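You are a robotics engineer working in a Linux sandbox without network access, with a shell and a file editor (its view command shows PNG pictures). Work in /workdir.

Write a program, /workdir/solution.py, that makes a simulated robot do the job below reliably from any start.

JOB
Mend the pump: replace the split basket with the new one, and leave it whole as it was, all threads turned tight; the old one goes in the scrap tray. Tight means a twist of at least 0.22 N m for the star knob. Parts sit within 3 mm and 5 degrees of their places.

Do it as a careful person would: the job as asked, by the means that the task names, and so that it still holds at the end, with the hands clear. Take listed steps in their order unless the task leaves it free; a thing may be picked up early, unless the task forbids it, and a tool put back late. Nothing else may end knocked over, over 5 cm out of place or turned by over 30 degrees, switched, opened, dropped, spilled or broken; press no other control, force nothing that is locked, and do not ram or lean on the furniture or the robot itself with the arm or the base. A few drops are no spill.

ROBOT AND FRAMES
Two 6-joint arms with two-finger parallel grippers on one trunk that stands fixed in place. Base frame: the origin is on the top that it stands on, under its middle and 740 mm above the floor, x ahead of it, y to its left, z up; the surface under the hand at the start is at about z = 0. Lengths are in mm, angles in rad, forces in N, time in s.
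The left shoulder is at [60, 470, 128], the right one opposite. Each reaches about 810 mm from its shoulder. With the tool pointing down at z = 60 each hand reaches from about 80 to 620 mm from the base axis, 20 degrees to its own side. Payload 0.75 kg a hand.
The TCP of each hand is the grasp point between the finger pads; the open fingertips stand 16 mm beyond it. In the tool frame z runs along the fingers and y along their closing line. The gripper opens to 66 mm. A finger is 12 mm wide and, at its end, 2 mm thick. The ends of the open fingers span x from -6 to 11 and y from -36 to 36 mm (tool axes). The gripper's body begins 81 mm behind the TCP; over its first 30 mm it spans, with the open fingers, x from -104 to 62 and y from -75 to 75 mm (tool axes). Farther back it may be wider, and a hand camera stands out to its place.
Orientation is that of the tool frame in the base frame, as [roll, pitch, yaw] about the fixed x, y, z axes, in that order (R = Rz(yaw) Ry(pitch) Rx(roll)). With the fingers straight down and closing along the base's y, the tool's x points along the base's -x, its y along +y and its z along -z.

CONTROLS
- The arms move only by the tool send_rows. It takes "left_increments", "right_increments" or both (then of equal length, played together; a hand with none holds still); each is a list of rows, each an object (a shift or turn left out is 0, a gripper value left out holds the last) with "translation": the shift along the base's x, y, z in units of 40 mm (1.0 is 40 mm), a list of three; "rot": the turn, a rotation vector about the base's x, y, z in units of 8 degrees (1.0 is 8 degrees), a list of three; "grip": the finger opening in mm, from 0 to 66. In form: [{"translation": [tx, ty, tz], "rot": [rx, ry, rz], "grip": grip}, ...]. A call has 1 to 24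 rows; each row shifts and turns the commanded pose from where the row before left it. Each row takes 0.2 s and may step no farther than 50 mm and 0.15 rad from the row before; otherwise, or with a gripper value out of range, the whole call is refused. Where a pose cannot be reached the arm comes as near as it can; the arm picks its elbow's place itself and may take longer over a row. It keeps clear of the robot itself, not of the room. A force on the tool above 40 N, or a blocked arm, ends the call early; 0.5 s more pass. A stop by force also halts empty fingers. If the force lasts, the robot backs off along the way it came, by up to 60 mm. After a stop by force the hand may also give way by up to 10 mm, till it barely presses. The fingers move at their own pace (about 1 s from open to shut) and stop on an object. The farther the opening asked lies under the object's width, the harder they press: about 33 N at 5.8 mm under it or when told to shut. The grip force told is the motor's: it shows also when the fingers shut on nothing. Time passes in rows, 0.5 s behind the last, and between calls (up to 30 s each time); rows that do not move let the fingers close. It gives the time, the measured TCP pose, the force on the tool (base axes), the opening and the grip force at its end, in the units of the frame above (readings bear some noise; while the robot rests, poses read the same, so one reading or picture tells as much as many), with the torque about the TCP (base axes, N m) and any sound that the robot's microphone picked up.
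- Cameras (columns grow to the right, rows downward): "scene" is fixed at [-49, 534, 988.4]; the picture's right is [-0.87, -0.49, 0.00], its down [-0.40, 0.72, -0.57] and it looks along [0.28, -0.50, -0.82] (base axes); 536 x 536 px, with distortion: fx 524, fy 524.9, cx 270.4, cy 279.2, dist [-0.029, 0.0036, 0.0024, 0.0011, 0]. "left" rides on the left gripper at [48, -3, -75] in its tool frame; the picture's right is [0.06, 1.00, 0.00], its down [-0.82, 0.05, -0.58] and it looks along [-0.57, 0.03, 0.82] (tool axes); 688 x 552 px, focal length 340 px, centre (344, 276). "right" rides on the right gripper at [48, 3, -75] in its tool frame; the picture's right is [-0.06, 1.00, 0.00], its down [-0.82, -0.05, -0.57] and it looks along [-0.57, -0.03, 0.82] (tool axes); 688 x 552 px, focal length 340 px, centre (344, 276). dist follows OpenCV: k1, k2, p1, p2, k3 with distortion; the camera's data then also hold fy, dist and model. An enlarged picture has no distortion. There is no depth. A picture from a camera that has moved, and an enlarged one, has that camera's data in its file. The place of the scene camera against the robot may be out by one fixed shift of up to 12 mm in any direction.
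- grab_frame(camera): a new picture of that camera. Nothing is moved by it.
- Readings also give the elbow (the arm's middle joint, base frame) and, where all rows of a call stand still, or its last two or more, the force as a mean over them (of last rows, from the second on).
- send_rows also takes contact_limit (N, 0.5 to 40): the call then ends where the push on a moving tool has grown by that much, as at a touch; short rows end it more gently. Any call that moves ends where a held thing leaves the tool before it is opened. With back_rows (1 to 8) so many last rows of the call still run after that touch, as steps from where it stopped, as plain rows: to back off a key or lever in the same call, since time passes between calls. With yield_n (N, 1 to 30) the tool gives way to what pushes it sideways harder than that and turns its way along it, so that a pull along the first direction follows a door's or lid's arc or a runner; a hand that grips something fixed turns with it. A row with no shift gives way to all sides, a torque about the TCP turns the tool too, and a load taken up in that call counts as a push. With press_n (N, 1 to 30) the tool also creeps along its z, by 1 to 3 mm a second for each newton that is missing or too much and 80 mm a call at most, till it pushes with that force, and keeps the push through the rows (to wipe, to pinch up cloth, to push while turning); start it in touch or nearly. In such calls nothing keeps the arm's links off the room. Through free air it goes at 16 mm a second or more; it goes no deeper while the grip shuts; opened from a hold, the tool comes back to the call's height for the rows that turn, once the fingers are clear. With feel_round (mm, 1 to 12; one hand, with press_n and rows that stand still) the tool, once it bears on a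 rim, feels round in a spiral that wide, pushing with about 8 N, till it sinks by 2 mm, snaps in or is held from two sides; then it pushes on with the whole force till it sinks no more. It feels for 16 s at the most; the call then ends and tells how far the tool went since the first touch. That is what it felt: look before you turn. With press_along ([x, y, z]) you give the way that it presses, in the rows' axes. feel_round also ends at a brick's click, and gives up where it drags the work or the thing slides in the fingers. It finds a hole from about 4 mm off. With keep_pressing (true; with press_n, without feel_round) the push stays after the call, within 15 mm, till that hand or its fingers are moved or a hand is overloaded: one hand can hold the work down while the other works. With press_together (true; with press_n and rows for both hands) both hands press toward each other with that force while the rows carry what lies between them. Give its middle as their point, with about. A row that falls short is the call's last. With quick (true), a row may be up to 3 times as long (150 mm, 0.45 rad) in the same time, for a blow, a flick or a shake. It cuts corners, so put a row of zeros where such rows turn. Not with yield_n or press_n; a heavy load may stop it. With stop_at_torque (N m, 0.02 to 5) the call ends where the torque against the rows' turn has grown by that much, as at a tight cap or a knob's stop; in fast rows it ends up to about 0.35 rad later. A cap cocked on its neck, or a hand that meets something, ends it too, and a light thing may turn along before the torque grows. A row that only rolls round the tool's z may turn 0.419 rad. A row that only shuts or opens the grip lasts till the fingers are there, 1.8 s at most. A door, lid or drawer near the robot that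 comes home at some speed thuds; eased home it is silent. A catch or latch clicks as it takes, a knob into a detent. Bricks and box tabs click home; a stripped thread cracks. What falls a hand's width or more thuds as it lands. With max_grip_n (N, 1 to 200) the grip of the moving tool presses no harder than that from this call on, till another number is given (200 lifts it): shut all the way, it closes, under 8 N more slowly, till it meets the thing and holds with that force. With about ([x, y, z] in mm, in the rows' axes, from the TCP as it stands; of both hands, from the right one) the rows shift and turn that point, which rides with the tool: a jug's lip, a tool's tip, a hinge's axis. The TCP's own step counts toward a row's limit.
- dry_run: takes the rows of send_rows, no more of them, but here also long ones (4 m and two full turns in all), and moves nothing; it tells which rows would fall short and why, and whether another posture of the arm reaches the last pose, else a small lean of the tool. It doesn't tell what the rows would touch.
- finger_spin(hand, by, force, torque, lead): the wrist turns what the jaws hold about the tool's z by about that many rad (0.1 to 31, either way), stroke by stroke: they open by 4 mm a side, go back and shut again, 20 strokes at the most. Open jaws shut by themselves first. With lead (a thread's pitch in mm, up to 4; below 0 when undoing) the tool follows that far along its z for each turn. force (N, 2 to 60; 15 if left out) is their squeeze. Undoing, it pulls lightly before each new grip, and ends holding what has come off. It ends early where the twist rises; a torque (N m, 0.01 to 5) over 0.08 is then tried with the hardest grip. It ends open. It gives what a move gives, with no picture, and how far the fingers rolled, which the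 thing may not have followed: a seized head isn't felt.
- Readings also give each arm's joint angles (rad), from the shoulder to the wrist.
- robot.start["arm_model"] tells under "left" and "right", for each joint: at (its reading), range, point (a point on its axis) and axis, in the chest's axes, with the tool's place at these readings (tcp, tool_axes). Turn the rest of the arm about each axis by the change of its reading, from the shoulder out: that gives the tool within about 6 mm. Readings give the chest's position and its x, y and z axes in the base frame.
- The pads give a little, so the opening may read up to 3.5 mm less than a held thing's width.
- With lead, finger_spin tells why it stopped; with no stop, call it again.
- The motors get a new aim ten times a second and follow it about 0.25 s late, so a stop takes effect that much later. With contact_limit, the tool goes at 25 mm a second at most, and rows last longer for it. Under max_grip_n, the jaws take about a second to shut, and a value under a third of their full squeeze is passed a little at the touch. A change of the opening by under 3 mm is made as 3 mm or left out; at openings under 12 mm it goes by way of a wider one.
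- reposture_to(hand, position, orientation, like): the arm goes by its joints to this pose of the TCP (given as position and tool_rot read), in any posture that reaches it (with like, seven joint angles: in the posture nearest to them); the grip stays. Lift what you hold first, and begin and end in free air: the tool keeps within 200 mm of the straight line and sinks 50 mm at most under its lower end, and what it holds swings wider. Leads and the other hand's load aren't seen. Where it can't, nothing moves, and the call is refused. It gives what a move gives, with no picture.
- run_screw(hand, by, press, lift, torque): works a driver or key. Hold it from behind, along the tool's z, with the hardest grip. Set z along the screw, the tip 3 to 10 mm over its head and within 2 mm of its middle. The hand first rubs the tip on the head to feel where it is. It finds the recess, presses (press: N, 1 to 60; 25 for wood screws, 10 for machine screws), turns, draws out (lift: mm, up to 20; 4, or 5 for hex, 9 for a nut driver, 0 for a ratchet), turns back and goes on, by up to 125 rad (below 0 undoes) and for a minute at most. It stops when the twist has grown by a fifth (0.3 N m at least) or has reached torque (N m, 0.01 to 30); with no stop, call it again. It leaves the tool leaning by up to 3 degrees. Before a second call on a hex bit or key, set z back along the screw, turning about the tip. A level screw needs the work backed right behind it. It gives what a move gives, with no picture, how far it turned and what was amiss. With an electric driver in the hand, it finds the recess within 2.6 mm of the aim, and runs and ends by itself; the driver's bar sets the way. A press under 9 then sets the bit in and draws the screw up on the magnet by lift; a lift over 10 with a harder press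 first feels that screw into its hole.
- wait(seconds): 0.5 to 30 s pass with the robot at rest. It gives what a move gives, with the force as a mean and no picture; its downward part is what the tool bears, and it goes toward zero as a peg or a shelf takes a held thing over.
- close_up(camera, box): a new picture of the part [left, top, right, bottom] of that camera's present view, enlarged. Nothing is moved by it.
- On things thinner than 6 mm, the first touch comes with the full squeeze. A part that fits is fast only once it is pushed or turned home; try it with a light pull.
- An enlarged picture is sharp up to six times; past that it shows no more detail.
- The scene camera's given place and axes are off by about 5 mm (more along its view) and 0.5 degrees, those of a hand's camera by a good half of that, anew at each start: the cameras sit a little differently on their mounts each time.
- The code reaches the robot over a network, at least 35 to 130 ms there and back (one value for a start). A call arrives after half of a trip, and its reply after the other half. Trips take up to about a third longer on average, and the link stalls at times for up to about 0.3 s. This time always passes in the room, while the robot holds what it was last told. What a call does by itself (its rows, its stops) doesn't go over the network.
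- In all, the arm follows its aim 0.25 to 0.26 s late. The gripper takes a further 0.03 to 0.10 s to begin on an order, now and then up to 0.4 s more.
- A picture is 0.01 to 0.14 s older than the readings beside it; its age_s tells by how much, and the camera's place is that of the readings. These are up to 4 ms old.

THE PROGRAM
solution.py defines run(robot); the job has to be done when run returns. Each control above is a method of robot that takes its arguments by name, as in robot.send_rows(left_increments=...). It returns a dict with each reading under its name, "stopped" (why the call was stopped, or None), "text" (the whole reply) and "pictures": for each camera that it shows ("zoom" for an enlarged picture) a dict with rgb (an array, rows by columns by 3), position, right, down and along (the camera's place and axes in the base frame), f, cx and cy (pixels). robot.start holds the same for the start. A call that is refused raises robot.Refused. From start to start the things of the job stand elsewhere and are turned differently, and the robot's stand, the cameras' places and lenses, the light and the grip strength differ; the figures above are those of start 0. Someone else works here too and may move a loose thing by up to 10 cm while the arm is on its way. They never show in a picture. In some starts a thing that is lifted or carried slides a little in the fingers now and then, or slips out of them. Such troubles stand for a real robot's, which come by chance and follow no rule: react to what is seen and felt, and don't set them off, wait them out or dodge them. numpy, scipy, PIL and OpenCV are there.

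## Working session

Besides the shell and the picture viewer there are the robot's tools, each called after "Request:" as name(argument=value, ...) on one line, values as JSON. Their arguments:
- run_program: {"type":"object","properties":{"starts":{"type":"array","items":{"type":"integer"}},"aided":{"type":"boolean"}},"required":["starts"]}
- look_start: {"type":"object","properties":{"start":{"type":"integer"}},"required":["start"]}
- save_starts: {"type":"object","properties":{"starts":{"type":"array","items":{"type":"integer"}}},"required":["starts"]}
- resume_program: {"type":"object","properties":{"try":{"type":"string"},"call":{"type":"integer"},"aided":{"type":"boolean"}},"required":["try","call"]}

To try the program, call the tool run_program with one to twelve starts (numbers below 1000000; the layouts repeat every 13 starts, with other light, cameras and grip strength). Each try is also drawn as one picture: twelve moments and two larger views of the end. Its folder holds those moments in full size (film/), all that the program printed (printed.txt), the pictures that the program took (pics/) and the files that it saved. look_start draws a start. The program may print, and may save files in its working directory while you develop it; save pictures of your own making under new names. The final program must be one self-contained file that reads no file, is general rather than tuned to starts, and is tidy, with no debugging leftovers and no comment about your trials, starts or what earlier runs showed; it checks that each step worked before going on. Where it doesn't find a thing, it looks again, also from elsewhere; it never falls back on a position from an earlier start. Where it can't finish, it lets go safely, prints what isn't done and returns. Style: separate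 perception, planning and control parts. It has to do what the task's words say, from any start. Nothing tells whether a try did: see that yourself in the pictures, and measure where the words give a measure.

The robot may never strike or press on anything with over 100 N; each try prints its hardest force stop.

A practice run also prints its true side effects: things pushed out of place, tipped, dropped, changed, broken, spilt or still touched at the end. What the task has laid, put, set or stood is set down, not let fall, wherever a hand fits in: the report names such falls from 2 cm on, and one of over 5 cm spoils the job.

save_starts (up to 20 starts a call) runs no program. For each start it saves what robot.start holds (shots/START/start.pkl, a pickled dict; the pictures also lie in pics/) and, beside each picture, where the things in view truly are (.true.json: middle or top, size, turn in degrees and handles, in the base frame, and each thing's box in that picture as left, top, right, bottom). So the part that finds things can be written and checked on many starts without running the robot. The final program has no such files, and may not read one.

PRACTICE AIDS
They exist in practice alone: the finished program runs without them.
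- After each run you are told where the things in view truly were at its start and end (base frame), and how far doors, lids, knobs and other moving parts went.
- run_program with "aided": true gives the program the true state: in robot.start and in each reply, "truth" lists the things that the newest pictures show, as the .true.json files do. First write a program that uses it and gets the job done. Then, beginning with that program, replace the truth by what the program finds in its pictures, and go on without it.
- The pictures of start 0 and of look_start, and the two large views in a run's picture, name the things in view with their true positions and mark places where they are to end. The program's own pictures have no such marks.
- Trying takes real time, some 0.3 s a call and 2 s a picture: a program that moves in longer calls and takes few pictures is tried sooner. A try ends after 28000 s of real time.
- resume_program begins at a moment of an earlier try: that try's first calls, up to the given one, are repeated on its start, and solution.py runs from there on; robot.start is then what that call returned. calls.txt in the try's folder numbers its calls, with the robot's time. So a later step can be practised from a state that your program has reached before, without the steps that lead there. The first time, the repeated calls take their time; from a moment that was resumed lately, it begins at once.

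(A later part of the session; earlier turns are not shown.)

```bash
cd /workdir && cat src/z_main.py src/k_arm.py
```

```text
# =============================================================================
# Control: the job
# =============================================================================


class Job:
    def __init__(self, robot):
        self.world = world = World()
        arms = [Arm(robot, side) for side in ("left", "right")]
        self.planner = Planner(world, {arm.side: arm.chain for arm in arms})
        self.hands = {arm.side: Hand(arm, world, self.planner) for arm in arms}
        self.scout = Scout(robot, world, self.hands)
        self.steps = ([(part, ANYWHERE) for part in world.knobs + [world.bar, world.lid]] + [(world.old, TRAY_PLACE)]
                      + [(part, SEAT) for part in [world.new, world.lid, world.bar] + world.knobs])

    def run(self):
        self.prepare()
        self.work()
        self.scout.review()
        if not self.is_in_tray(self.world.old):
            self.steps.append((self.world.old, TRAY_PLACE))
            self.work()

    def work(self):
        while self.steps:
            self.bring(*self.steps[0])
            self.steps.pop(0)

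    def prepare(self):
        self.scout.survey()
        for swings, spacing in (((45, 0), SPACING), ((90, 20), SPACING), ((), LEAST_SPACING)):
            self.scout.map_table(swings)
            self.planner.spacing = spacing
            if self.planner.keep_berths():
                return
        raise Failure("there is no room on the table for the parts")

    def bring(self, part, goal):
        """Carry a part, and put right what goes wrong, till it is seen at its goal."""
        trouble = None
        for _ in range(12):
            try:
                if trouble is not None:
                    self.empty_hand(part)
                    self.scout.track(part)
                    trouble = None
                else:
                    self.carry(part, goal)
                if self.has_arrived(part, goal):
                    return
            except Mishap as mishap:
                print(f"While bringing the {part.name} to the {goal}: {mishap}.")
                trouble = mishap
        raise Failure(str(trouble or f"the {part.name} does not come to rest at its place"))

    def plan(self, part, goal):
        """The way to carry a part; failing one, all is looked at again, and then any spot and hold will do."""
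        way = self.planner.carry(part, goal)
        if way is None:
            self.scout.take_stock()
            self.scout.map_table((70, 35, 0))
            way = self.planner.carry(part, goal)
        if way is None:
            self.planner.spacing, self.planner.rescue_gap = LEAST_SPACING, TIGHTEST_GAP
            part.cramped, part.berth = True, None
            way = self.planner.carry(part, goal)
        if way is None:
            raise Failure(f"no hand can bring the {part.name} to the {goal}")
        return way

    def carry(self, part, goal):
        """Take a part to its goal, or a stage toward it."""
        scout = self.scout
        scout.review()
        side = self.plan(part, goal).side
        if goal == TRAY_PLACE:
            scout.find(self.world.tray)
        if goal == SEAT or part.mount is not None:
            scout.find_pump(side)
        if part.mount is None:
            scout.find(part, side)
        way = self.plan(part, goal)
        hand, fallen = scout.engage(way.side), part.fallen
        if goal == SEAT and part.kind is STAR_KNOB and part.mount is not None and not part.tight:
            hand.screw_home(part, False)
        else:
            hand.take(part, way.hold)
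        if hand.part is not None:
            self.put(hand, way.goal, way.relay)
            if fallen:
                scout.track(part)
            elif way.goal != SEAT:
                hand.see_closely(part)

    def put(self, hand, goal, place=None):
        """Bring the held part to a place at its goal, planning anew where things have been moved meanwhile."""
        for _ in range(3):
            options = self.planner.places(hand.side, hand.part, hand.hold, goal) if place is None else [(0.0, place)]
            place = hand.hover([frame for _, frame in options], goal == SEAT)
            if not self.scout.review():
                break
            place = None
        else:
            raise Mishap("things don't stay where they are")
        if goal == SEAT:
            hand.fit_on(place)
        else:
            hand.set_down(place)

    def empty_hand(self, part):
        hand = self.scout.hand
        hand.come_clear(part)
        if hand.part is not None:
            self.put(hand, ANYWHERE)

    def has_arrived(self, part, goal):
        if goal == SEAT:
            return part.mount is not None and (part.tight or part.kind is not STAR_KNOB) and self.is_seated(part)
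        if part.frame is None or goal == ANYWHERE:
            return part.frame is not None and not part.fallen
        if length((part.frame - self.world.tray.frame)[:2, 3]) < 110:
            self.scout.find(self.world.tray, self.scout.hand.side)
        return self.is_in_tray(part)

    def is_in_tray(self, part):
        middle = within(self.world.tray.frame, transform(part.frame, part.kind.middle))
        return np.abs(middle[:2]).max() < 40 and middle[2] < 72

    def is_seated(self, part):
        """Look at how a part sits on the pump."""
        if not self.scout.sees_on_pump(part):
            raise Mishap(f"the {part.name} is not on the pump")
        miss = difference(part.mount, part.seat)
        turn = wrap(yaw_of(part.mount) - yaw_of(part.seat), part.kind.period) if part.kind.flat else 0.0
        if length(miss[:2]) > 4.5 or abs(miss[2]) > 2.8 or max(lean_of(part.mount), abs(turn)) > 4 * DEG:
            return False
        part.mount, part.berth = levelled(part.mount, part.seat[2, 3]), None
        return True

    def leave(self):
        """Set down what is still held and take the hands away."""
        for _ in range(3 if self.steps and self.scout.hand is not None else 0):
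            with suppress(Mishap, Failure):
                self.empty_hand(self.steps[0][0])
                break
        for hand in self.hands.values():
            with suppress(Mishap, Failure):
                hand.rest()


def run(robot):
    job = Job(robot)
    try:
        job.run()
    except (Failure, Mishap) as trouble:
        print(f"Stopped: {trouble}.")
        print("Not done: " + "; ".join(f"{part.name} to the {goal}" for part, goal in job.steps) + ".")
    job.leave()


# =============================================================================
# Control: one arm
# =============================================================================


class Mishap(Exception):
    """Something went wrong that another try may put right."""


class Failure(Exception):
    """The job can't go on."""


class Friction:
    """Learns where each joint comes to rest against its aim.

    A Kalman filter for each joint: an offset, a sag under the arm's weight, and the
    slack by which the joint trails its aim in the direction in which it last moved.
    """

    SIZE = np.array([1.2, 3.0, 2.0, 1.3, 1.5, 1.3]) / 1000   # scatter of a joint's stopping place, rad

    def __init__(self):
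        self.state = np.array([[0, 0, 3], [4, 12, 19], [2, 3, 6], [0, 0, 3], [0, 0, 4], [0, 0, 3.5]]) / 1000
        self.doubt = np.array([np.diag((size * np.array([1.5, 1.5, 1.5])) ** 2) for size in self.SIZE])

    @staticmethod
    def terms(burden, way):
        return np.c_[np.ones(6), burden / 500, -way]

    def lag(self, burden, way):
        return (self.state * self.terms(burden, way)).sum(1)

    def learn(self, burden, way, miss, travel):
        """Take in by how much a move missed; after a long one the joints' swing has a part in that."""
        self.doubt[:, 0, 0] += self.SIZE ** 2 * (0.06 + 0.3 * min(travel, 1.0))
        self.doubt[:, 2, 2] += self.SIZE ** 2 * 0.02
        for joint in np.flatnonzero(way):
            terms = self.terms(burden, way)[joint]
            shared = self.doubt[joint] @ terms
            gain = shared / (terms @ shared + (self.SIZE[joint] * min(1 + 12 * travel, 6)) ** 2)
            self.state[joint] += gain * np.clip(miss[joint], -0.015, 0.015)
            self.doubt[joint] -= np.outer(gain, shared)


class Arm:
    """Moves one arm in true poses, making up for its joints' friction and its pose error."""

    def __init__(self, robot, side):
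        self.robot, self.side = robot, side
        self.chain = Chain(robot.start, side)
        self.error = HandError(self.chain)
        self.friction = Friction()
        self.reply = robot.start
        self.mount = inverse(self.read) @ View(robot.start["pictures"][side]).frame   # of the camera
        self.samples = [robot.start["pictures"][side]]
        self.aim = None     # the commanded pose, while it is known
        self.load = 0.0     # weight in the hand, N

    # --- readings ---

    def reading(self, name):
        return self.reply[f"{self.side}_{name}"]

    @property
    def read(self):
        return pose(self.reading("position"), Rotation.from_euler("xyz", self.reading("tool_rot")).as_matrix())

    @property
    def q(self):
        return self.chain.angles(self.read)

    @property
    def opening(self):
        return self.reading("gripper_width")

    @property
    def twist(self):
        """The torque that the hand exerts about its fingers' direction."""
        return -float(self.read[:3, 2] @ self.reading("torque"))

    @property
    def tool(self):
        """The true pose of the tool, as well as it is known."""
        read = self.read
        return nudge(self.error.at(self.q, self.load), read[:3, 3]) @ read

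    def to_read(self, tool):
        """What the motors read when the tool truly is at this pose."""
        read = tool
        for _ in range(3):
            error = self.error.at(self.chain.angles(read), self.load)
            read = pose(tool[:3, 3] - error[:3], rotation(-error[3:]) @ tool[:3, :3])
        return read

    # --- commands ---

    def send(self, steps, grip=None, **options):
        """Play pose steps as rows, after a row that sets the grip; tells whether a torque limit ended them."""
        rows = [{"translation": [float(v) for v in step[:3] / 40], "rot": [float(v) for v in step[3:] / (8 * DEG)]}
                for step in steps]
        if grip is not None:
            rows.insert(0, {"grip": float(grip)})
        for step in steps:
            self.aim = nudge(step, self.aim[:3, 3]) @ self.aim
        for first in range(0, len(rows), 24):
            try:
                self.reply = self.robot.send_rows(**{f"{self.side}_increments": rows[first:first + 24]}, **options)
            except self.robot.Refused as refusal:
                self.aim = None
                raise Mishap(str(refusal)) from refusal
            stopped, short = self.reply["stopped"], any("out of reach" in key for key in self.reply)
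            if stopped or short:
                self.aim = None
                if stopped and "stop_at_torque" in options and "torque" in stopped:
                    return True
                if stopped and "arm on something" in stopped:
                    raise Failure(f"the {self.side} arm is blocked")
                raise Mishap(stopped or f"the {self.side} arm fell short")
        return False

    def sync(self):
        """Give the arm an absolute aim where it is, if its commanded pose is not known."""
        if self.aim is None:
            self.aim = self.chain.tool(self.q - self.friction.lag(self.chain.burden(self.q), np.zeros(6)))
            angles = Rotation.from_matrix(self.aim[:3, :3]).as_euler("xyz")
            with suppress(self.robot.Refused):
                self.reply = self.robot.reposture_to(hand=self.side, position=self.aim[:3, 3].tolist(),
                                                     orientation=angles.tolist(),
                                                     like=list(self.reading("joint angles")))

    def drive(self, postures, free=True, **options):
        """Go through joint angles, one set a row, each joint's aim leading it by its slack; like send.

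        The lead is taken out at the end, or the joints would creep on. Their friction is
        learnt from where they end, unless the way may not be free and they got stuck.
        """
        self.sync()
        begin = due = self.q
        aims, way = [], np.zeros(6)
        for wanted in postures:
            moves = np.abs(wanted - due) > 0.0006
            way, due = np.where(moves, np.sign(wanted - due), way), np.where(moves, wanted, due)
            aims.append(due - self.friction.lag(self.chain.burden(due), way))
        burden, before, steps = self.chain.burden(due), self.aim, []
        for aim in aims + aims[-1:] * 2 + [due - self.friction.lag(burden, np.zeros(6))]:
            after = self.chain.tool(self.chain.allowed(aim))
            step = difference(after, before)
            parts = math.ceil(max(length(step[:3]) / 48, length(step[3:]) / 0.145, 1e-9))
            steps += [step / parts] * parts
            before = after
        if self.send(steps, **options):
            return True
        miss = self.q - due
        if free and np.abs(miss).max() > 0.04:
            self.aim = None
        elif free or length(miss[1:3]) < 0.5 * length((due - begin)[1:3]):
            self.friction.learn(burden, way, miss, length((due - begin)[1:3]))
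        return False

    @staticmethod
    def shares(change, pace):
        """How far along a move each row ends, with a soft start and stop."""
        count = max(1, math.ceil(1.3 * max(length(change[:3]) / pace, length(change[3:]) / min(0.14, pace / 150))))
        shares = np.arange(1, count + 1) / count
        return shares - 0.05 * np.sin(TURN * shares)

    def glide(self, goal, pace=12.0, free=True):
        """Move the tool straight to a true pose, at most pace mm a row."""
        begin = self.read
        change = difference(self.to_read(goal), begin)
        poses = [nudge(change * share, begin[:3, 3]) @ begin for share in self.shares(change, pace)]
        self.drive([self.chain.angles(read) for read in poses], free)

    def sweep(self, goals, pace=38.0):
        """Go by the joints through true poses."""
        postures = [self.q]
        for goal in goals:
            begin, end = postures[-1], self.chain.angles(self.to_read(goal))
            change = self.chain.jacobian((begin + end) / 2) @ (end - begin)
            postures += [begin + (end - begin) * share for share in self.shares(change, pace)]
        self.drive(postures[1:])

    def trim(self, goal, point=(0, 0, 0), free=True):
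        """Make a small move to a true pose, with most care for a point of the tool.

        A big joint that has little to do stays put and the wrist makes up for it.
        """
        q = self.q
        wanted = self.chain.angles(self.to_read(goal)) - q
        held = np.abs(wanted) < [0.003, 0.004, 0.003, 0, 0, 0]
        jacobian = self.chain.jacobian(q)
        jacobian[:3] += np.cross(jacobian[3:].T, goal[:3, :3] @ point).T
        jacobian *= np.array([1, 1, 0.3, 50, 50, 90])[:, None]
        change = np.zeros(6)
        change[~held] = np.linalg.lstsq(jacobian[:, ~held], jacobian @ wanted, rcond=0.02)[0]
        self.drive([q + change / 2, q + change], free)

    def is_at(self, goal, within, point=(0, 0, 0)):
        """Whether a point of the tool is within so many mm of its place sideways, and the rest near enough."""
        tool = self.tool
        miss, turn = transform(goal, point) - transform(tool, point), difference(goal, tool)[3:]
        return (length(miss[:2]) < within and abs(miss[2]) < within + 1.2
                and abs(turn[2]) < within / 90 and length(turn[:2]) < (0.6 + within / 2) * DEG)

    def settle(self, goal, within=1.0, point=(0, 0, 0), tries=6):
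        """Creep up to a true pose."""
        for _ in range(tries):
            if self.is_at(goal, within, point):
                return
            if length(goal[:3, 3] - self.tool[:3, 3]) > 8:
                self.glide(goal)
            else:
                self.trim(goal, point)

    def relax(self):
        """Stop pressing."""
        self.drive([self.q], free=False)

    def roll(self, angle, pace=0.41, **options):
        """Turn the wrist alone about the tool's z; tells whether a torque limit ended that."""
        self.sync()
        count = max(1, math.ceil(abs(angle) / pace))
        return self.send([np.r_[0, 0, 0, self.aim[:3, 2] * angle / count]] * count, **options)

    def orbit(self, pivot, angle, pace, press, **options):
        """Turn the tool, aiming press mm too low, clockwise about the vertical through pivot; like roll."""
        begin, change = shifted(self.tool, -UP * press), np.r_[0, 0, 0, -UP * angle]
        tools = [nudge(change * share, pivot) @ begin for share in self.shares(change, 150 * pace)]
        return self.drive([self.chain.angles(self.to_read(tool)) for tool in tools], False, **options)

    def grip(self, opening, force=200):
        self.send([], grip=opening, max_grip_n=force)
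        return self.opening

    # --- camera ---

    def picture(self):
        return self.robot.grab_frame(camera=self.side)["pictures"][self.side]

    def view(self):
        """A new picture from the hand's camera, with the fingers masked out."""
        tool = self.tool
        view = View(self.picture(), tool @ self.mount)
        mask_fingers(view, tool, self.opening)
        return view

    def calibrate(self):
        """Find how the camera sits on the hand, with one more picture of the open fingers; tells if that worked."""
        self.samples.append(self.picture())
        mount = camera_mount(self.samples, self.mount)
        if mount is not None:
            self.mount = mount
        return mount is not None

    def match(self, view, shape, frame, drift, others=()):
        """Fit an upright shape in the hand's picture.

        drift (mm, degrees) is how far the thing may lie from frame on its level. Gives the
        fit and the covariances of the hand's error and of the drift, about the TCP.
        """
        pivot = self.tool[:3, 3]
        own = self.error.doubt(self.q, self.load) + spread(0.3, 0.3, 0.3, 0.1, 0.1, 0.1)
        lever = np.eye(6)
        lever[:3, 3:] = np.cross(np.eye(3), pivot - frame[:3, 3]).T
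        loose = lever @ spread(drift[0], drift[0], 0, 0, 0, drift[1]) @ lever.T
        depth = max(80.0, view.project(transform(frame, shape.edges[:, :3].mean(0)))[1])
        radius = 1000 * math.sqrt(np.trace(own[3:, 3:])) + 1000 * math.sqrt(np.trace((own + loose)[:3, :3]) / 3) / depth
        fit = search_shape(view, shape, frame, 2 * own + loose, pivot, others, int(np.clip(radius, 9, 120)))
        return fit, own, loose

    def locate(self, view, shape, frame, drift, others=(), support=0.55):
        """The frame of an upright shape in the hand's picture, or None where it isn't within the drift.

        What is seen is shared between the thing's place and the hand's error, and the
        view's own pose is corrected.
        """
        tool = self.tool
        fit, own, loose = self.match(view, shape, frame, drift, others)
        if not fit.is_good(support) or fit.merit < 1.9 or len(visible_edges(view, shape, frame, others)) < 20:
            return None
        noise = np.linalg.inv(fit.information / 3 + np.linalg.inv(100 * (own + loose)))
        noise += spread(0.15, 0.15, 0.15, 0.05, 0.05, 0.05)
        seen = difference(fit.frame @ inverse(frame) @ tool, tool)
        share = np.linalg.solve(own + loose + noise, seen)
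        if seen @ share > 40:
            return None
        self.error.learn(self.q, self.load, difference(frame @ inverse(fit.frame) @ tool, self.read), noise + loose)
        view.frame = self.tool @ self.mount
        return levelled(nudge(loose @ share, tool[:3, 3]) @ frame, frame[2, 3])
```

```bash
cd /workdir && cat dev/byaw2.py dev/byaw3.py dev/lg.py dev/go.py mk.sh; cat dev/x.py
```

```text
import pickle,sys,glob,re,numpy as np,os
for d in sorted(glob.glob('runs/03[49]_*')+glob.glob('runs/04[0-9]_*')):
    try: log=pickle.load(open(d+'/log.pkl','rb'))
    except Exception: continue
    notes=open(d+'/notes.txt').read()
    marks=[(int(a),b) for a,b in re.findall(r'^ *(\d+) +===== (.*?) t ',notes,re.M)]
    if len(marks)<10: continue
    def yaw_at(c,key):
        r=None
        for n,name,args,rep in log:
            if n>c: break
            T={t['name']:t for t in rep.get('truth',[]) or []}
            b=[t for k,t in T.items() if key in k]; p=[t for k,t in T.items() if 'pump' in k]
            if b and p: r=((b[0]['yaw']-p[0]['yaw']+90)%180-90,n)
        return r
    def orbit(a,b):
        return sum(1 for n,name,args,rep in log if a<n<b and args.get('max_grip_n')==12 and any(abs(r.get('translation',[0])[0])>1e-6 for k in args if 'incr' in k for r in args[k]))>3
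    c=[m[0] for m in marks]
    print(d[5:],int(d.split('start')[1])%13,'old',yaw_at(1,'split'),yaw_at(c[3]+15,'split'),'new',yaw_at(c[6],'new'),yaw_at(c[8],'new'),yaw_at(c[9],'new'),yaw_at(9999,'new'),'orbit',orbit(c[8],c[9]),orbit(c[9],9999))
import pickle,sys,glob,re,numpy as np,os,collections
stat=collections.Counter(); ev=collections.defaultdict(list)
for d in sorted(sum([glob.glob(f'runs/{p}_*') for p in sys.argv[1:]],[])):
    try: log=pickle.load(open(d+'/log.pkl','rb'))
    except Exception: continue
    notes=open(d+'/notes.txt').read()
    c=[int(a) for a in re.findall(r'^ *(\d+) +===== .*? t ',notes,re.M)]
    if len(c)<10: continue
    last=None; grip=None; kind=None
    for n,name,args,rep in log:
        old=n<c[2]
        if not (old or n>c[8]): last=None; continue
        if 'max_grip_n' in args: grip=args['max_grip_n']
        rows=[r for k in args if 'incr' in k for r in args[k]]
        side='left' if 'left_increments' in args else 'right'
        if 'stop_at_torque' in args:
            mv=[r for r in rows if 'rot' in r]
            if rows and 'grip' in rows[0]:
                kind=('old' if old else 'new','orbit' if any(abs(r['translation'][0])>1e-6 for r in mv) else 'roll',grip,'fast' if max(np.linalg.norm(r['rot']) for r in mv)>0.9 else 'slow'); stat[kind]+=1
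            k=kind
        else: k=('old' if old else 'new','other',grip if rows and rep.get(side+'_gripper_width',66)<42 else 'open')
        T={t['name']:t for t in rep.get('truth',[]) or []}
        b=[t for key,t in T.items() if ('split' if old else 'new') in key]; p=[t for key,t in T.items() if 'pump' in key]
        if b and p:
            cur=(b[0]['yaw']-p[0]['yaw'],p[0]['centre'][0],p[0]['centre'][1])
            if last is not None:
                dy=(cur[0]-last[0]+90)%180-90
                if abs(dy)>=2: ev[k].append(int(dy))
                if cur[1:]!=last[1:]: stat[k+('pumpmoved',)]+=1
            last=cur
        else: last=None
for k in sorted(set(stat)|set(ev),key=str):
    if k[-1]!='pumpmoved': print(k,stat[k],'pump moved',stat[k+('pumpmoved',)],ev.get(k,''))
import pickle,sys,numpy as np
run=sys.argv[1]; a,b=int(sys.argv[2]),int(sys.argv[3])
log=pickle.load(open(f'runs/{run}/log.pkl','rb'))
for n,name,args,rep in log:
    if a<=n<=b:
        side='left' if 'left_increments' in args or args.get('hand')=='left' or args.get('camera')=='left' else 'right'
        rows=args.get(side+'_increments',[])
        tot=np.sum([r.get('translation',[0,0,0]) for r in rows],axis=0)*40 if rows else 0
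        print(n,name,side,len(rows),np.round(tot,1),{k:v for k,v in args.items() if 'incr' not in k},[r['grip'] for r in rows if 'grip' in r])
        if side+'_position' in rep: print('    ',rep[side+'_position'],rep[side+'_force'],rep[side+'_torque'],rep[side+'_gripper_width'],rep[side+'_finger_force'],rep.get('stopped'),rep[side+'_joint angles'])
        if len(sys.argv)>4:
            for t in rep.get('truth',[]) or []:
                if sys.argv[4] in t.get('name',''): print('      ',{k:v for k,v in t.items() if k not in('box',)})
_view=Arm.view
def view(s):
    if time.time()-T0>4200: raise Failure('dev: out of real time')
    return _view(s)
Arm.view=view
def main(R): whole(fresh(R))
#!/bin/sh
cd /workdir; cat src/*.py dev/x.py "$@" > solution.py

# ---------------- dev harness ----------------
import pickle,time,os,traceback,functools,glob
np.set_printoptions(precision=1,suppress=True,linewidth=220)
G=globals()
class Rec:
    """logs calls; keeps notes in a file instead of stdout"""
    def __init__(s,robot):
        s.r=robot;s.start=robot.start;s.Refused=robot.Refused;s.log=[];s.truth=robot.start.get('truth');s.n=0;s.pics=0;s.t=robot.start.get('t',0);s.known={}
    def __getattr__(s,name):
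        f=getattr(s.r,name)
        def g(**k):
            s.n+=1
            try: r=f(**k)
            except s.Refused as e:
                note('REFUSED',name,e);raise
            s.t=r.get('t',s.t)
            if r.get('pictures'): s.pics+=1
            if 'truth' in r:s.truth=r['truth']
            if 'truth' in r: watch(s,r)
            s.log.append((s.n,name,k,{a:(b if a!='pictures' else {c:{x:y for x,y in p.items() if x!='rgb'} for c,p in b.items()}) for a,b in r.items()}))
            extra=[l for l in r['text'].split('\n') if l and not l.startswith(('left_','right_','t:','chest','taken','left joints allow','right joints allow','hardest press','stops so far'))]
            if extra and name!='grab_frame' and name!='close_up': note('   REPLY',name,extra)
            return r
        return g
    def save(s): pickle.dump(s.log,open('log.pkl','wb'))
def watch(s,r):
    T=r['truth'];T=T['things'] if isinstance(T,dict) else T;job=JOB[0]
    held=[h.part.name for h in job.hands.values() if h.part is not None] if job else []
    for t in T:
        if 'centre' not in t or t['name'] in held:continue
        old=s.known.setdefault(t['name'],[]);c=np.array(t['centre'])
        near=min(old,key=lambda o:length(o-c),default=None)
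        if near is None or length(near-c)>6:
            if near is not None: note('WATCH',t['name'],near,'->',c,t['yaw'],t.get('tilt'))
            old.append(c)
NOTE=open('notes.txt','w');REC=[None];JOB=[None];DEPTH=[0]
def note(*a): print(f'{REC[0].n if REC[0] else 0:4d}',' '*DEPTH[0],*a,file=NOTE,flush=True)
def tthings(name):
    T=REC[0].truth or []
    if isinstance(T,dict): T=T['things']
    return [t for t in T if t['name']==name]
def tinfo(name): return [(t.get('centre',t.get('top')),t['yaw'],t.get('tilt')) for t in tthings(name)]
def d6(d): return np.r_[d[:3],np.degrees(d[3:])]
def brief(f): return None if f is None else np.r_[f[:3,3],math.degrees(yaw_of(f)),math.degrees(lean_of(f))]
def show(a,tag,goal=None):
    note(tag,'p',a.tool[:3,3],'' if goal is None else d6(difference(a.tool,goal)),'F',a.reading('force'),'tw %.2f'%a.twist,'w',a.opening,a.reading('finger_force'))
class Pk(pickle.Pickler):
    def persistent_id(s,o):
        if o is REC[0]: return '@robot'
        if isinstance(o,(type,Kind,Shape)):
            for k,v in G.items():
                if v is o and (not isinstance(o,type) or o.__module__==Job.__module__): return k
class Up(pickle.Unpickler):
    def persistent_load(s,k): return REC[0] if k=='@robot' else G[k]
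def dump(obj,path):
    with open(path,'wb') as f: Pk(f).dump(obj)
def checkpoint(tag):
    os.makedirs('ck',exist_ok=True);dump((REC[0].n,JOB[0]),f'ck/{REC[0].n:04d}_{tag}.pkl')
def trace(cls,name,after=None,before=None):
    f=getattr(cls,name)
    @functools.wraps(f)
    def g(s,*a,**k):
        if before: before(s,*a,**k)
        DEPTH[0]+=1
        try: r=f(s,*a,**k)
        except (Mishap,Failure) as e:
            if not getattr(e,'told',0): e.told=1;note('!!',type(e).__name__,name,e)
            raise
        finally: DEPTH[0]-=1
        if after: after(s,r,*a,**k)
        return r
    setattr(cls,name,g)
FITS=[]
def keepfit(tag,view,shape,frame,fit,others):
    FITS.append((REC[0].n,REC[0].pics,tag,view.frame.copy(),np.packbits(view.cover<400),shape,frame,fit.frame,fit.support,fit.count,list(others)))
_fit_part=fit_part
def fit_part(view,kind,frame,doubt,pivot,others=(),radius=15):
    f=_fit_part(view,kind,frame,doubt,pivot,others,radius);keepfit('part',view,kind.shape,frame,f,others)
    note('fit part %.2f/%d'%(f.support,f.count),d6(difference(f.frame,frame)),'pic',REC[0].pics);return f
def _m(s,r,view,shape,frame,drift,others=()):
    keepfit('match',view,shape,frame,r[0],others);note('match',s.side,drift,'%.2f/%d'%(r[0].support,r[0].count),d6(difference(r[0].frame,frame)),'pic',REC[0].pics)
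trace(Arm,'match',_m)
trace(Arm,'locate',lambda s,r,*a,**k:note('-> ',brief(r),'err',d6(s.error.at(s.q,s.load))))
trace(Arm,'calibrate',lambda s,r,*a:note('calibrate',s.side,r,s.mount[:3,3]))
trace(Arm,'settle',lambda s,r,goal,*a,**k:show(s,'settled',goal))
trace(Arm,'sweep',lambda s,r,goals,*a,**k:show(s,f'swept {s.side} {len(goals)}',goals[-1]))
trace(Arm,'send')
DRIVES=[]
_drive=Arm.drive
def drive(s,postures,free=True,**o):
    s.sync();q0=s.q;a0=s.chain.angles(s.aim);st=s.friction.state.copy();aims=[];send=s.send
    def spy(steps,*a,**k):
        p=s.aim
        for x in steps: p=nudge(x,p[:3,3])@p;aims.append(s.chain.angles(p))
        return send(steps,*a,**k)
    s.send=spy
    try: return _drive(s,postures,free,**o)
    finally:
        del s.send;DRIVES.append(dict(n=REC[0].n,side=s.side,q0=q0,a0=a0,due=postures[-1],aims=np.array(aims),q=s.q,free=free,load=s.load,state=st,burden=s.chain.burden(s.q)))
Arm.drive=drive
def _believed(s,r,part,*a,**k):
    f=s.world.frame_of(part)
    note(part.name,'believed',None if f is None else brief(f@pose(UP*part.kind.shape.edges[:,2].max()/2)),'true',tinfo(part.name))
trace(Hand,'see_closely',_believed)
trace(Knobwork,'look',lambda s,r:(_believed(s,r,s.knob),note('pump true',tinfo('pool pump'))))
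trace(Hand,'see_hold',lambda s,r,view:note('held',s.part.name,brief(s.arm.tool@s.hold@pose(UP*s.part.kind.shape.edges[:,2].max()/2)),'true',tinfo(s.part.name),'hold',s.hold[:3,3]))
trace(Knobwork,'stroke',lambda s,r,turn,*a:(show(s.arm,'stroke %.2f -> %.2f %s z%.1f'%(turn,r[0],r[1],s.knob.mount[2,3]),s.grasp(s.turn))))
trace(Hand,'clasp',lambda s,r,*a:show(s.arm,'clasp'))
trace(Hand,'lift',lambda s,r,*a:show(s.arm,'lifted'))
trace(Hand,'lower',lambda s,r,frame,beyond:show(s.arm,'lowered %.1f'%r,s.over(frame,0)))
trace(Knobwork,'comes_off',lambda s,r,*a:show(s.arm,'comes_off %s'%r))
for _n in('screw','tighten','unscrew'): trace(Knobwork,_n,before=(lambda n:lambda s,*a,**k:note('#',n,'swing %.2f'%s.swing))(_n))
for _n in('take','set_down','fit_on','reach','travel'): trace(Hand,_n,before=(lambda n:lambda s,*a,**k:n=='travel' or note('#',n,s.side))(_n))
trace(Scout,'find',_believed,lambda s,part,*a:note('# find',part.name))
trace(Scout,'find_pump',lambda s,r,*a:note('pump',brief(s.world.pump),'true',tinfo('strainer lid'),tinfo('pool pump')),lambda s,*a:note('# find pump'))
trace(Job,'plan',lambda s,r,part,goal:note('plan',r.side,'tilt %.0f cost %.0f'%(math.degrees(math.acos(min(1,-r.hold[2,2])))*np.sign(1e-9-r.hold[0,2]),r.cost),brief(r.relay)))
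trace(Job,'is_seated',lambda s,r,part:(note('seated',r,brief(part.mount)),_believed(s,r,part)))
trace(Job,'is_in_tray',lambda s,r,part:note('in tray',r))
trace(Job,'empty_hand',before=lambda s,part:(note('# EMPTY HAND'),checkpoint('mishap')))
trace(Scout,'track',_believed,lambda s,part:note('# TRACK',part.name))
trace(Scout,'sees_on_pump',lambda s,r,part:note('on pump',r))
trace(Scout,'search',before=lambda s,part:note('# SEARCH',part.name))
trace(Scout,'sightings',lambda s,r,view,part,c,half:note('sightings',c,half,'pic',REC[0].pics,' | '.join('%.2f/%d %s'%(g.support,g.count,brief(g.frame@pose(part.kind.middle))) for g in r[:3])))
trace(Scout,'inspect',lambda s,r,part,side,p,sup:(note('INSPECT',r>=sup,'%.2f'%r,'mount' if part.mount is not None else 'fallen' if part.fallen else 'standing'),_believed(s,r,part)))
_fit_freely=fit_freely
def fit_freely(view,kind,frame,others,radius):
    f=_fit_freely(view,kind,frame,others,radius);keepfit('free',view,kind.whole,frame,f,others)
    note('fit free %.2f/%d'%(f.support,f.count),d6(difference(f.frame@pose(kind.middle),frame@pose(kind.middle))),'pic',REC[0].pics);return f
_followed=followed
def followed(view,news,shape,period,proof,frame,taken,others):
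    r=_followed(view,news,shape,period,proof,frame,taken,others)
    if r is not frame: note('FOLLOWED',len(shape.edges),brief(frame),'->',brief(r),'pic',REC[0].pics)
    return r
_roll=Arm.roll
def roll(s,angle,*a,**k):
    r=_roll(s,angle,*a,**k)
    if abs(angle-.03)<1e-9: note('tw %.2f'%s.twist)
    return r
Arm.roll=roll
_run=run
def _b(s,part,goal):
    checkpoint(part.name.replace(' ','_')+'_'+goal);note('=====',part.name,goal,'t',REC[0].t,'real %.0f'%(time.time()-T0))
trace(Job,'bring',before=_b)
trace(Job,'carry')
T0=time.time()
def fresh(R):
    JOB[0]=Job(R);return JOB[0]
def resume(R,path):
    with open(glob.glob(path)[0],'rb') as f: R.n,JOB[0]=Up(f).load()
    JOB[0].prepare=lambda:None;del JOB[0].prepare;Job.prepare=lambda s:None
    return JOB[0]
def whole(job):
    try: job.run()
    except (Failure,Mishap) as e: note('FAILED',repr(e));print('FAILED',e);checkpoint('failed')
    job.leave()
def run(robot):
    R=REC[0]=Rec(robot)
    try: main(R)
    except Exception as e:
        note(traceback.format_exc()[-1500:] if not isinstance(e,(Mishap,Failure)) else repr(e));print('EXC',repr(e))
    finally:
        print('real %.0f'%(time.time()-T0),'steps left',len(JOB[0].steps) if JOB[0] else None)
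        note('END t',R.t,'real %.0f'%(time.time()-T0));R.save();dump(FITS,'fits.pkl');dump(DRIVES,'drives.pkl');checkpoint('end')
```

```bash
cd /workdir && head -5 runs/047_start264/calls.txt; sed -n '380,610p' runs/047_start264/calls.txt | cut -c1-150; ls runs/047_start264/pics | wc -l; ls runs/047_start264/pics | tail -70 | tr '\n' ' '
```

```text
1 0.9 s reposture_to
2 4.2 s send_rows
3 5.1 s reposture_to
4 7.1 s send_rows
5 7.2 s grab_frame
380 859.7 s send_rows
381 863.1 s send_rows
382 863.3 s grab_frame
383 863.5 s grab_frame
384 866.0 s send_rows
385 866.2 s grab_frame
386 869.5 s send_rows
387 869.6 s grab_frame
388 871.2 s send_rows
389 874.6 s send_rows
390 874.8 s grab_frame
391 877.3 s send_rows
392 879.0 s send_rows
393 880.6 s send_rows
394 882.3 s send_rows
395 884.0 s send_rows
396 886.6 s send_rows
397 886.8 s grab_frame
398 893.7 s send_rows
399 893.9 s grab_frame
400 894.2 s grab_frame
401 896.2 s send_rows
402 896.4 s grab_frame
403 898.4 s send_rows
404 900.0 s send_rows
405 901.6 s send_rows
406 903.1 s send_rows
407 904.8 s send_rows
408 907.5 s send_rows
409 909.0 s send_rows
410 910.3 s send_rows
411 912.8 s send_rows
412 914.0 s send_rows
413 915.0 s send_rows
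414 916.0 s reposture_to
415 918.4 s send_rows
416 918.5 s grab_frame
417 921.2 s send_rows
418 922.9 s send_rows
419 924.5 s send_rows
420 926.1 s send_rows
421 929.6 s send_rows
422 931.2 s send_rows
423 932.9 s send_rows
424 940.1 s send_rows
425 945.4 s send_rows
426 947.1 s send_rows
427 954.4 s send_rows
428 959.4 s send_rows
429 961.0 s send_rows
430 968.7 s send_rows
431 973.8 s send_rows
432 975.5 s send_rows
433 977.1 s send_rows
434 978.9 s send_rows
435 985.3 s send_rows
436 990.5 s send_rows
437 997.3 s send_rows
438 1002.4 s send_rows
439 1004.0 s send_rows
440 1011.1 s send_rows
441 1016.1 s send_rows
442 1016.3 s grab_frame
443 1024.3 s send_rows
444 1029.3 s send_rows
445 1031.0 s send_rows
446 1032.7 s send_rows
447 1034.3 s send_rows
448 1041.8 s send_rows
449 1046.9 s send_rows
450 1048.6 s send_rows
451 1056.6 s send_rows
452 1061.7 s send_rows
453 1068.4 s send_rows
454 1073.4 s send_rows
455 1075.1 s send_rows
456 1076.7 s send_rows
457 1082.6 s send_rows
458 1087.7 s send_rows
459 1089.3 s send_rows
460 1097.9 s send_rows
461 1103.0 s send_rows
462 1103.2 s grab_frame
463 1104.9 s send_rows
464 1112.8 s send_rows
465 1117.9 s send_rows
466 1119.5 s send_rows
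467 1127.0 s send_rows
468 1132.0 s send_rows
469 1133.7 s send_rows
470 1135.3 s send_rows
471 1144.5 s send_rows
472 1149.6 s send_rows
473 1156.0 s send_rows
474 1161.1 s send_rows
475 1168.3 s send_rows
476 1173.4 s send_rows
477 1181.1 s send_rows
478 1186.3 s send_rows
479 1186.5 s grab_frame
480 1188.2 s send_rows
481 1196.3 s send_rows
482 1201.5 s send_rows
483 1208.7 s send_rows
484 1213.9 s send_rows
485 1215.5 s send_rows
486 1217.2 s send_rows
487 1225.8 s send_rows
488 1226.7 s send_rows
489 1231.7 s send_rows
490 1233.3 s send_rows
491 1239.2 s send_rows
492 1240.0 s reposture_to
493 1242.7 s send_rows
494 1242.8 s grab_frame
495 1244.6 s send_rows
496 1246.2 s send_rows
497 1247.9 s send_rows
498 1249.6 s send_rows
499 1250.5 s send_rows
500 1251.3 s send_rows
501 1252.2 s send_rows
502 1253.0 s send_rows
503 1254.0 s send_rows
504 1256.1 s send_rows
505 1258.1 s send_rows
506 1258.2 s grab_frame
507 1258.6 s grab_frame
508 1261.1 s send_rows
509 1261.3 s grab_frame
510 1266.0 s send_rows
511 1266.2 s grab_frame
512 1267.5 s send_rows
513 1270.1 s send_rows
514 1270.2 s grab_frame
515 1272.7 s send_rows
516 1274.4 s send_rows
517 1276.0 s send_rows
518 1277.9 s send_rows
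519 1280.4 s send_rows
520 1280.5 s grab_frame
521 1286.8 s send_rows
522 1287.8 s send_rows
523 1288.0 s grab_frame
524 1288.3 s grab_frame
525 1290.3 s send_rows
526 1290.5 s grab_frame
527 1292.5 s send_rows
528 1293.9 s send_rows
529 1295.3 s send_rows
530 1296.9 s send_rows
531 1298.5 s send_rows
532 1300.0 s send_rows
533 1301.4 s send_rows
534 1302.7 s send_rows
535 1305.4 s send_rows
536 1306.8 s send_rows
537 1307.7 s send_rows
538 1308.7 s reposture_to
539 1311.1 s send_rows
540 1311.2 s grab_frame
541 1313.9 s send_rows
542 1315.5 s send_rows
543 1317.8 s send_rows
544 1319.4 s send_rows
545 1324.1 s send_rows
546 1327.8 s send_rows
547 1329.5 s send_rows
548 1335.0 s send_rows
549 1338.9 s send_rows
550 1339.1 s grab_frame
551 1340.8 s send_rows
552 1345.5 s send_rows
553 1349.5 s send_rows
554 1351.2 s send_rows
555 1355.8 s send_rows
556 1359.4 s send_rows
557 1359.6 s grab_frame
558 1361.3 s send_rows
559 1366.0 s send_rows
560 1369.6 s send_rows
561 1371.3 s send_rows
562 1375.9 s send_rows
563 1379.6 s send_rows
564 1379.7 s grab_frame
565 1381.4 s send_rows
566 1386.1 s send_rows
567 1389.9 s send_rows
568 1391.6 s send_rows
569 1396.9 s send_rows
570 1397.8 s reposture_to
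571 1399.8 s send_rows
572 1399.9 s grab_frame
573 1401.8 s send_rows
574 1402.7 s send_rows
575 1403.5 s send_rows
576 1404.3 s send_rows
577 1405.2 s send_rows
578 1406.0 s send_rows
579 1406.8 s send_rows
580 1407.7 s send_rows
581 1408.5 s send_rows
582 1409.3 s send_rows
583 1410.2 s send_rows
584 1411.6 s send_rows
585 1413.3 s send_rows
586 1415.0 s send_rows
587 1415.9 s send_rows
588 1416.7 s send_rows
589 1417.5 s send_rows
590 1418.4 s send_rows
591 1419.2 s send_rows
592 1420.1 s send_rows
593 1420.9 s send_rows
594 1421.8 s send_rows
595 1422.6 s send_rows
596 1423.8 s send_rows
597 1425.5 s send_rows
598 1427.2 s send_rows
599 1428.1 s send_rows
600 1428.9 s send_rows
601 1429.8 s send_rows
602 1430.8 s send_rows
603 1432.8 s send_rows
604 1434.8 s send_rows
605 1435.0 s grab_frame
606 1435.3 s grab_frame
607 1440.1 s send_rows
240
391_right.json 391_right.png 397_right.json 397_right.png 400_scene.json 400_scene.png 401_right.json 401_right.png 403_right.json 403_right.png 420_right.json 420_right.png 421_scene.json 421_scene.png 423_right.json 423_right.png 425_right.json 425_right.png 428_right.json 428_right.png 435_right.json 435_right.png 437_scene.json 437_scene.png 438_right.json 438_right.png 440_right.json 440_right.png 454_right.json 454_right.png 482_right.json 482_right.png 503_right.json 503_right.png 522_right.json 522_right.png 538_right.json 538_right.png 550_right.json 550_right.png 551_scene.json 551_scene.png 553_right.json 553_right.png 555_right.json 555_right.png 558_right.json 558_right.png 564_right.json 564_right.png 567_scene.json 567_scene.png 568_right.json 568_right.png 570_right.json 570_right.png 584_right.json 584_right.png 594_right.json 594_right.png 602_right.json 602_right.png 609_right.json 609_right.png 617_right.json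 617_right.png 651_right.json 651_right.png 652_scene.json 652_scene.png 
```

```bash
cd /workdir && python3 dev/byaw2.py; python3 dev/byaw3.py 044 046
```

```text
034_start141 11 old (0.0, 1) (0.0, 191) new (0.0, 306) (0.0, 370) (0.0, 455) (0.0, 555) orbit False False
034_start142 12 old (0.0, 1) (0.0, 184) new (0.0, 294) (0.0, 362) (0.0, 451) (0.0, 548) orbit False False
034_start143 0 old (0.0, 1) (0.0, 235) new (0.0, 318) (0.0, 406) (7.0, 519) (7.0, 619) orbit True False
034_start144 1 old (0.0, 1) (0.0, 181) new (-1.0, 291) (-1.0, 401) (0.0, 486) (0.0, 590) orbit False False
034_start145 2 old (0.0, 1) (0.0, 333) new (1.0, 452) (1.0, 513) (1.0, 658) (0.0, 811) orbit True True
034_start146 3 old (0.0, 1) (0.0, 295) new (0.0, 374) (0.0, 459) (6.0, 589) (5.0, 721) orbit True True
034_start147 4 old (0.0, 1) (0.0, 243) new (0.0, 329) (0.0, 397) (0.0, 527) (0.0, 624) orbit True False
034_start148 5 old (0.0, 1) (0.0, 235) new (1.0, 316) (1.0, 379) (1.0, 490) (0.0, 589) orbit True False
034_start149 6 old (0.0, 1) (0.0, 247) new (-1.0, 328) (-1.0, 408) (0.0, 525) (0.0, 621) orbit True False
034_start150 7 old (0.0, 1) (0.0, 264) new (0.0, 342) (0.0, 421) (0.0, 540) (0.0, 635) orbit True False
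034_start151 8 old (0.0, 1) (0.0, 326) new (0.0, 409) (0.0, 486) (2.0, 615) (1.0, 748) orbit True True
034_start152 9 old (0.0, 1) (0.0, 192) new (0.0, 275) (0.0, 345) (0.0, 425) (0.0, 523) orbit False False
039_start173 4 old (0.0, 1) (0.0, 233) new (0.0, 326) (0.0, 396) (0.0, 510) (2.0, 614) orbit True False
039_start174 5 old (0.0, 1) (0.0, 239) new (0.0, 322) (0.0, 390) (3.0, 576) (3.0, 680) orbit True False
039_start176 7 old (0.0, 1) (0.0, 232) new (0.0, 314) (0.0, 377) (0.0, 489) (0.0, 589) orbit True False
039_start177 8 old (0.0, 1) (0.0, 232) new (0.0, 312) (0.0, 396) (-3.0, 522) (19.0, 660) orbit True True
039_start178 9 old (0.0, 1) (0.0, 181) new (0.0, 266) (0.0, 341) (0.0, 423) (0.0, 520) orbit False False
039_start179 10 old (0.0, 1) (0.0, 243) new (0.0, 328) (0.0, 410) (0.0, 538) (1.0, 657) orbit True False
039_start180 11 old (0.0, 1) (0.0, 190) new (0.0, 298) (0.0, 362) (0.0, 453) (0.0, 556) orbit False False
039_start181 12 old (0.0, 1) (0.0, 182) new (0.0, 291) (0.0, 359) (0.0, 440) (1.0, 536) orbit False False
039_start182 0 old (0.0, 1) (0.0, 243) new (-1.0, 362) (-1.0, 429) (-1.0, 559) (-1.0, 667) orbit True False
039_start183 1 old (0.0, 1) (0.0, 198) new (0.0, 350) (0.0, 413) (0.0, 495) (1.0, 592) orbit False False
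039_start184 2 old (0.0, 1) (0.0, 272) new (0.0, 379) (0.0, 463) (0.0, 595) (0.0, 711) orbit True True
040_start175 6 old (0.0, 1) (0.0, 238) new (0.0, 323) (0.0, 418) (2.0, 542) (1.0, 639) orbit True False
040_start185 3 old (0.0, 1) (0.0, 242) new (1.0, 326) (1.0, 393) (0.0, 548) (0.0, 656) orbit True False
040_start186 4 old (0.0, 1) (0.0, 296) new (0.0, 375) (0.0, 445) (-9.0, 551) (-8.0, 677) orbit True True
040_start187 5 old (0.0, 1) (0.0, 228) new (0.0, 312) (0.0, 393) (0.0, 502) (0.0, 602) orbit True False
040_start188 6 old (0.0, 1) (0.0, 249) new (0.0, 333) (0.0, 397) (0.0, 510) (-1.0, 610) orbit True False
040_start189 7 old (0.0, 1) (0.0, 231) new (0.0, 313) (0.0, 382) (0.0, 498) (-1.0, 599) orbit True False
040_start190 8 old (0.0, 1) (0.0, 303) new (0.0, 386) (0.0, 477) (0.0, 609) (0.0, 750) orbit True True
040_start191 9 old (0.0, 1) (0.0, 202) new (-1.0, 288) (-1.0, 351) (0.0, 434) (0.0, 531) orbit False False
040_start192 10 old (0.0, 1) (0.0, 191) new (0.0, 273) (0.0, 340) (-6.0, 456) (-6.0, 558) orbit True False
040_start194 12 old (0.0, 1) (0.0, 183) new (0.0, 288) (0.0, 373) (0.0, 455) (0.0, 553) orbit False False
040_start195 0 old (0.0, 1) (0.0, 238) new (0.0, 320) (0.0, 383) (-1.0, 503) (-1.0, 603) orbit True False
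041_start193 11 old (0.0, 1) (0.0, 192) new (0.0, 309) (0.0, 378) (0.0, 461) (0.0, 559) orbit False False
041_start196 1 old (0.0, 1) (0.0, 198) new (0.0, 323) (0.0, 386) (-1.0, 467) (-1.0, 561) orbit False False
041_start197 2 old (0.0, 1) (0.0, 271) new (0.0, 386) (0.0, 463) (0.0, 595) (3.0, 712) orbit True True
041_start198 3 old (0.0, 1) (0.0, 295) new (0.0, 403) (0.0, 470) (4.0, 598) (4.0, 710) orbit True True
041_start199 4 old (0.0, 1) (0.0, 232) new (0.0, 317) (0.0, 383) (4.0, 509) (5.0, 610) orbit True False
041_start200 5 old (0.0, 1) (0.0, 233) new (1.0, 316) (1.0, 388) (1.0, 539) (0.0, 640) orbit True False
041_start201 6 old (0.0, 1) (0.0, 236) new (0.0, 319) (0.0, 388) (0.0, 514) (-1.0, 613) orbit True False
041_start202 7 old (0.0, 1) (0.0, 223) new (0.0, 307) (0.0, 377) (0.0, 494) (0.0, 597) orbit True False
041_start203 8 old (0.0, 1) (0.0, 342) new (0.0, 425) (0.0, 493) (1.0, 618) (0.0, 785) orbit True True
041_start204 9 old (0.0, 1) (0.0, 200) new (-1.0, 289) (-1.0, 356) (-1.0, 438) (0.0, 538) orbit False False
041_start205 10 old (0.0, 1) (0.0, 189) new (-1.0, 269) (-1.0, 333) (-1.0, 461) (0.0, 558) orbit True False
041_start206 11 old (0.0, 1) (0.0, 338) new (0.0, 452) (0.0, 517) (-1.0, 606) (-1.0, 706) orbit False False
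042_start198 3 old (0.0, 1) (0.0, 278) new (1.0, 393) (1.0, 464) (16.0, 595) (16.0, 770) orbit True True
042_start207 12 old (0.0, 1) (0.0, 183) new (0.0, 295) (0.0, 363) (0.0, 444) (0.0, 543) orbit False False
042_start208 0 old (0.0, 1) (0.0, 274) new (0.0, 357) (0.0, 426) (0.0, 550) (1.0, 688) orbit True False
042_start209 1 old (0.0, 1) (0.0, 201) new (0.0, 336) (0.0, 399) (1.0, 482) (0.0, 582) orbit False False
042_start210 2 old (0.0, 1) (0.0, 320) new (0.0, 437) (0.0, 534) (-4.0, 678) (27.0, 805) orbit True True
042_start211 3 old (0.0, 1) (0.0, 230) new (0.0, 310) (-2.0, 385) (-1.0, 503) (-2.0, 619) orbit True False
042_start212 4 old (0.0, 1) (0.0, 230) new (0.0, 310) (0.0, 379) (0.0, 492) (0.0, 596) orbit True False
042_start214 6 old (0.0, 1) (0.0, 240) new (0.0, 326) (0.0, 392) (0.0, 503) (0.0, 614) orbit True False
042_start215 7 old (0.0, 1) (0.0, 230) new (0.0, 310) (0.0, 375) (0.0, 487) (0.0, 591) orbit True False
042_start216 8 old (0.0, 1) (0.0, 295) new (1.0, 383) (1.0, 454) (1.0, 604) (6.0, 765) orbit True True
042_start219 11 old (0.0, 1) (0.0, 193) new (0.0, 312) (0.0, 381) (0.0, 468) (0.0, 568) orbit False False
044_start220 12 old (0.0, 1) (0.0, 183) new (0.0, 291) (0.0, 362) (0.0, 443) (0.0, 539) orbit False False
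044_start221 0 old (0.0, 1) (0.0, 272) new (0.0, 353) (0.0, 418) (-1.0, 540) (0.0, 673) orbit False False
044_start222 1 old (0.0, 1) (0.0, 200) new (0.0, 310) (0.0, 386) (0.0, 467) (0.0, 563) orbit False False
044_start223 2 old (0.0, 1) (0.0, 276) new (0.0, 389) (0.0, 480) (1.0, 590) (1.0, 709) orbit False False
044_start224 3 old (0.0, 1) (0.0, 254) new (0.0, 341) (0.0, 411) (-7.0, 533) (-6.0, 640) orbit False False
044_start225 4 old (0.0, 1) (0.0, 239) new (-1.0, 327) (-1.0, 400) (-1.0, 537) (0.0, 635) orbit False False
044_start226 5 old (0.0, 1) (0.0, 244) new (0.0, 325) (0.0, 436) (-1.0, 550) (-2.0, 664) orbit False False
044_start227 6 old (0.0, 1) (0.0, 244) new (0.0, 327) (0.0, 395) (4.0, 511) (3.0, 609) orbit False False
044_start228 7 old (0.0, 1) (0.0, 237) new (0.0, 320) (0.0, 386) (0.0, 505) (0.0, 610) orbit False False
044_start229 8 old (0.0, 1) (0.0, 287) new (0.0, 383) (0.0, 447) (0.0, 561) (-1.0, 719) orbit False False
044_start230 9 old (0.0, 1) (0.0, 184) new (-1.0, 266) (-1.0, 346) (-1.0, 433) (0.0, 529) orbit False False
044_start231 10 old (0.0, 1) (0.0, 225) new (-1.0, 322) (-1.0, 386) (-3.0, 508) (-3.0, 607) orbit False False
046_start236 2 old (0.0, 1) (0.0, 275) new (1.0, 393) (1.0, 471) (1.0, 611) (1.0, 735) orbit False False
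046_start244 10 old (0.0, 1) (0.0, 232) new (0.0, 313) (0.0, 379) (0.0, 498) (0.0, 602) orbit False False
046_start245 11 old (0.0, 1) (0.0, 190) new (0.0, 311) (0.0, 377) (0.0, 469) (0.0, 572) orbit False False
046_start246 12 old (0.0, 1) (0.0, 187) new (0.0, 297) (0.0, 361) (5.0, 445) (5.0, 558) orbit False False
046_start247 0 old (0.0, 1) (0.0, 249) new (0.0, 396) (0.0, 462) (0.0, 593) (0.0, 696) orbit False False
046_start248 1 old (0.0, 1) (0.0, 203) new (-1.0, 309) (-1.0, 372) (0.0, 454) (0.0, 553) orbit False False
046_start249 2 old (0.0, 1) (0.0, 267) new (0.0, 379) (0.0, 447) (4.0, 580) (5.0, 702) orbit False False
046_start250 3 old (0.0, 1) (0.0, 238) new (0.0, 320) (0.0, 387) (0.0, 516) (0.0, 623) orbit False False
046_start251 4 old (0.0, 1) (0.0, 241) new (0.0, 323) (0.0, 399) (0.0, 521) (0.0, 622) orbit False False
046_start252 5 old (0.0, 1) (0.0, 234) new (1.0, 317) (1.0, 390) (1.0, 548) (0.0, 646) orbit False False
046_start253 6 old (0.0, 1) (0.0, 235) new (0.0, 316) (0.0, 384) (0.0, 502) (0.0, 600) orbit False False
046_start254 7 old (0.0, 1) (0.0, 233) new (0.0, 313) (0.0, 377) (0.0, 508) (0.0, 615) orbit False False
('new', 'orbit', 12, 'slow') 30 pump moved 1 [2]
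('new', 'orbit', 200, 'fast') 27 pump moved 0 
('new', 'orbit', 200, 'slow') 1 pump moved 0 
('new', 'orbit', 8, 'fast') 433 pump moved 7 [-6, -3, 4, 5]
('new', 'other', 'open') 0 pump moved 3 [-2]
('new', 'roll', 12, 'slow') 25 pump moved 0 
('new', 'roll', 200, 'fast') 23 pump moved 1 
('new', 'roll', 8, 'fast') 175 pump moved 17 [4]
('old', 'orbit', 20, 'fast') 39 pump moved 0 
('old', 'orbit', 8, 'fast') 456 pump moved 2 
('old', 'orbit', 8, 'slow') 7 pump moved 0 
('old', 'roll', 20, 'fast') 25 pump moved 1 
('old', 'roll', 8, 'fast') 175 pump moved 7 
```

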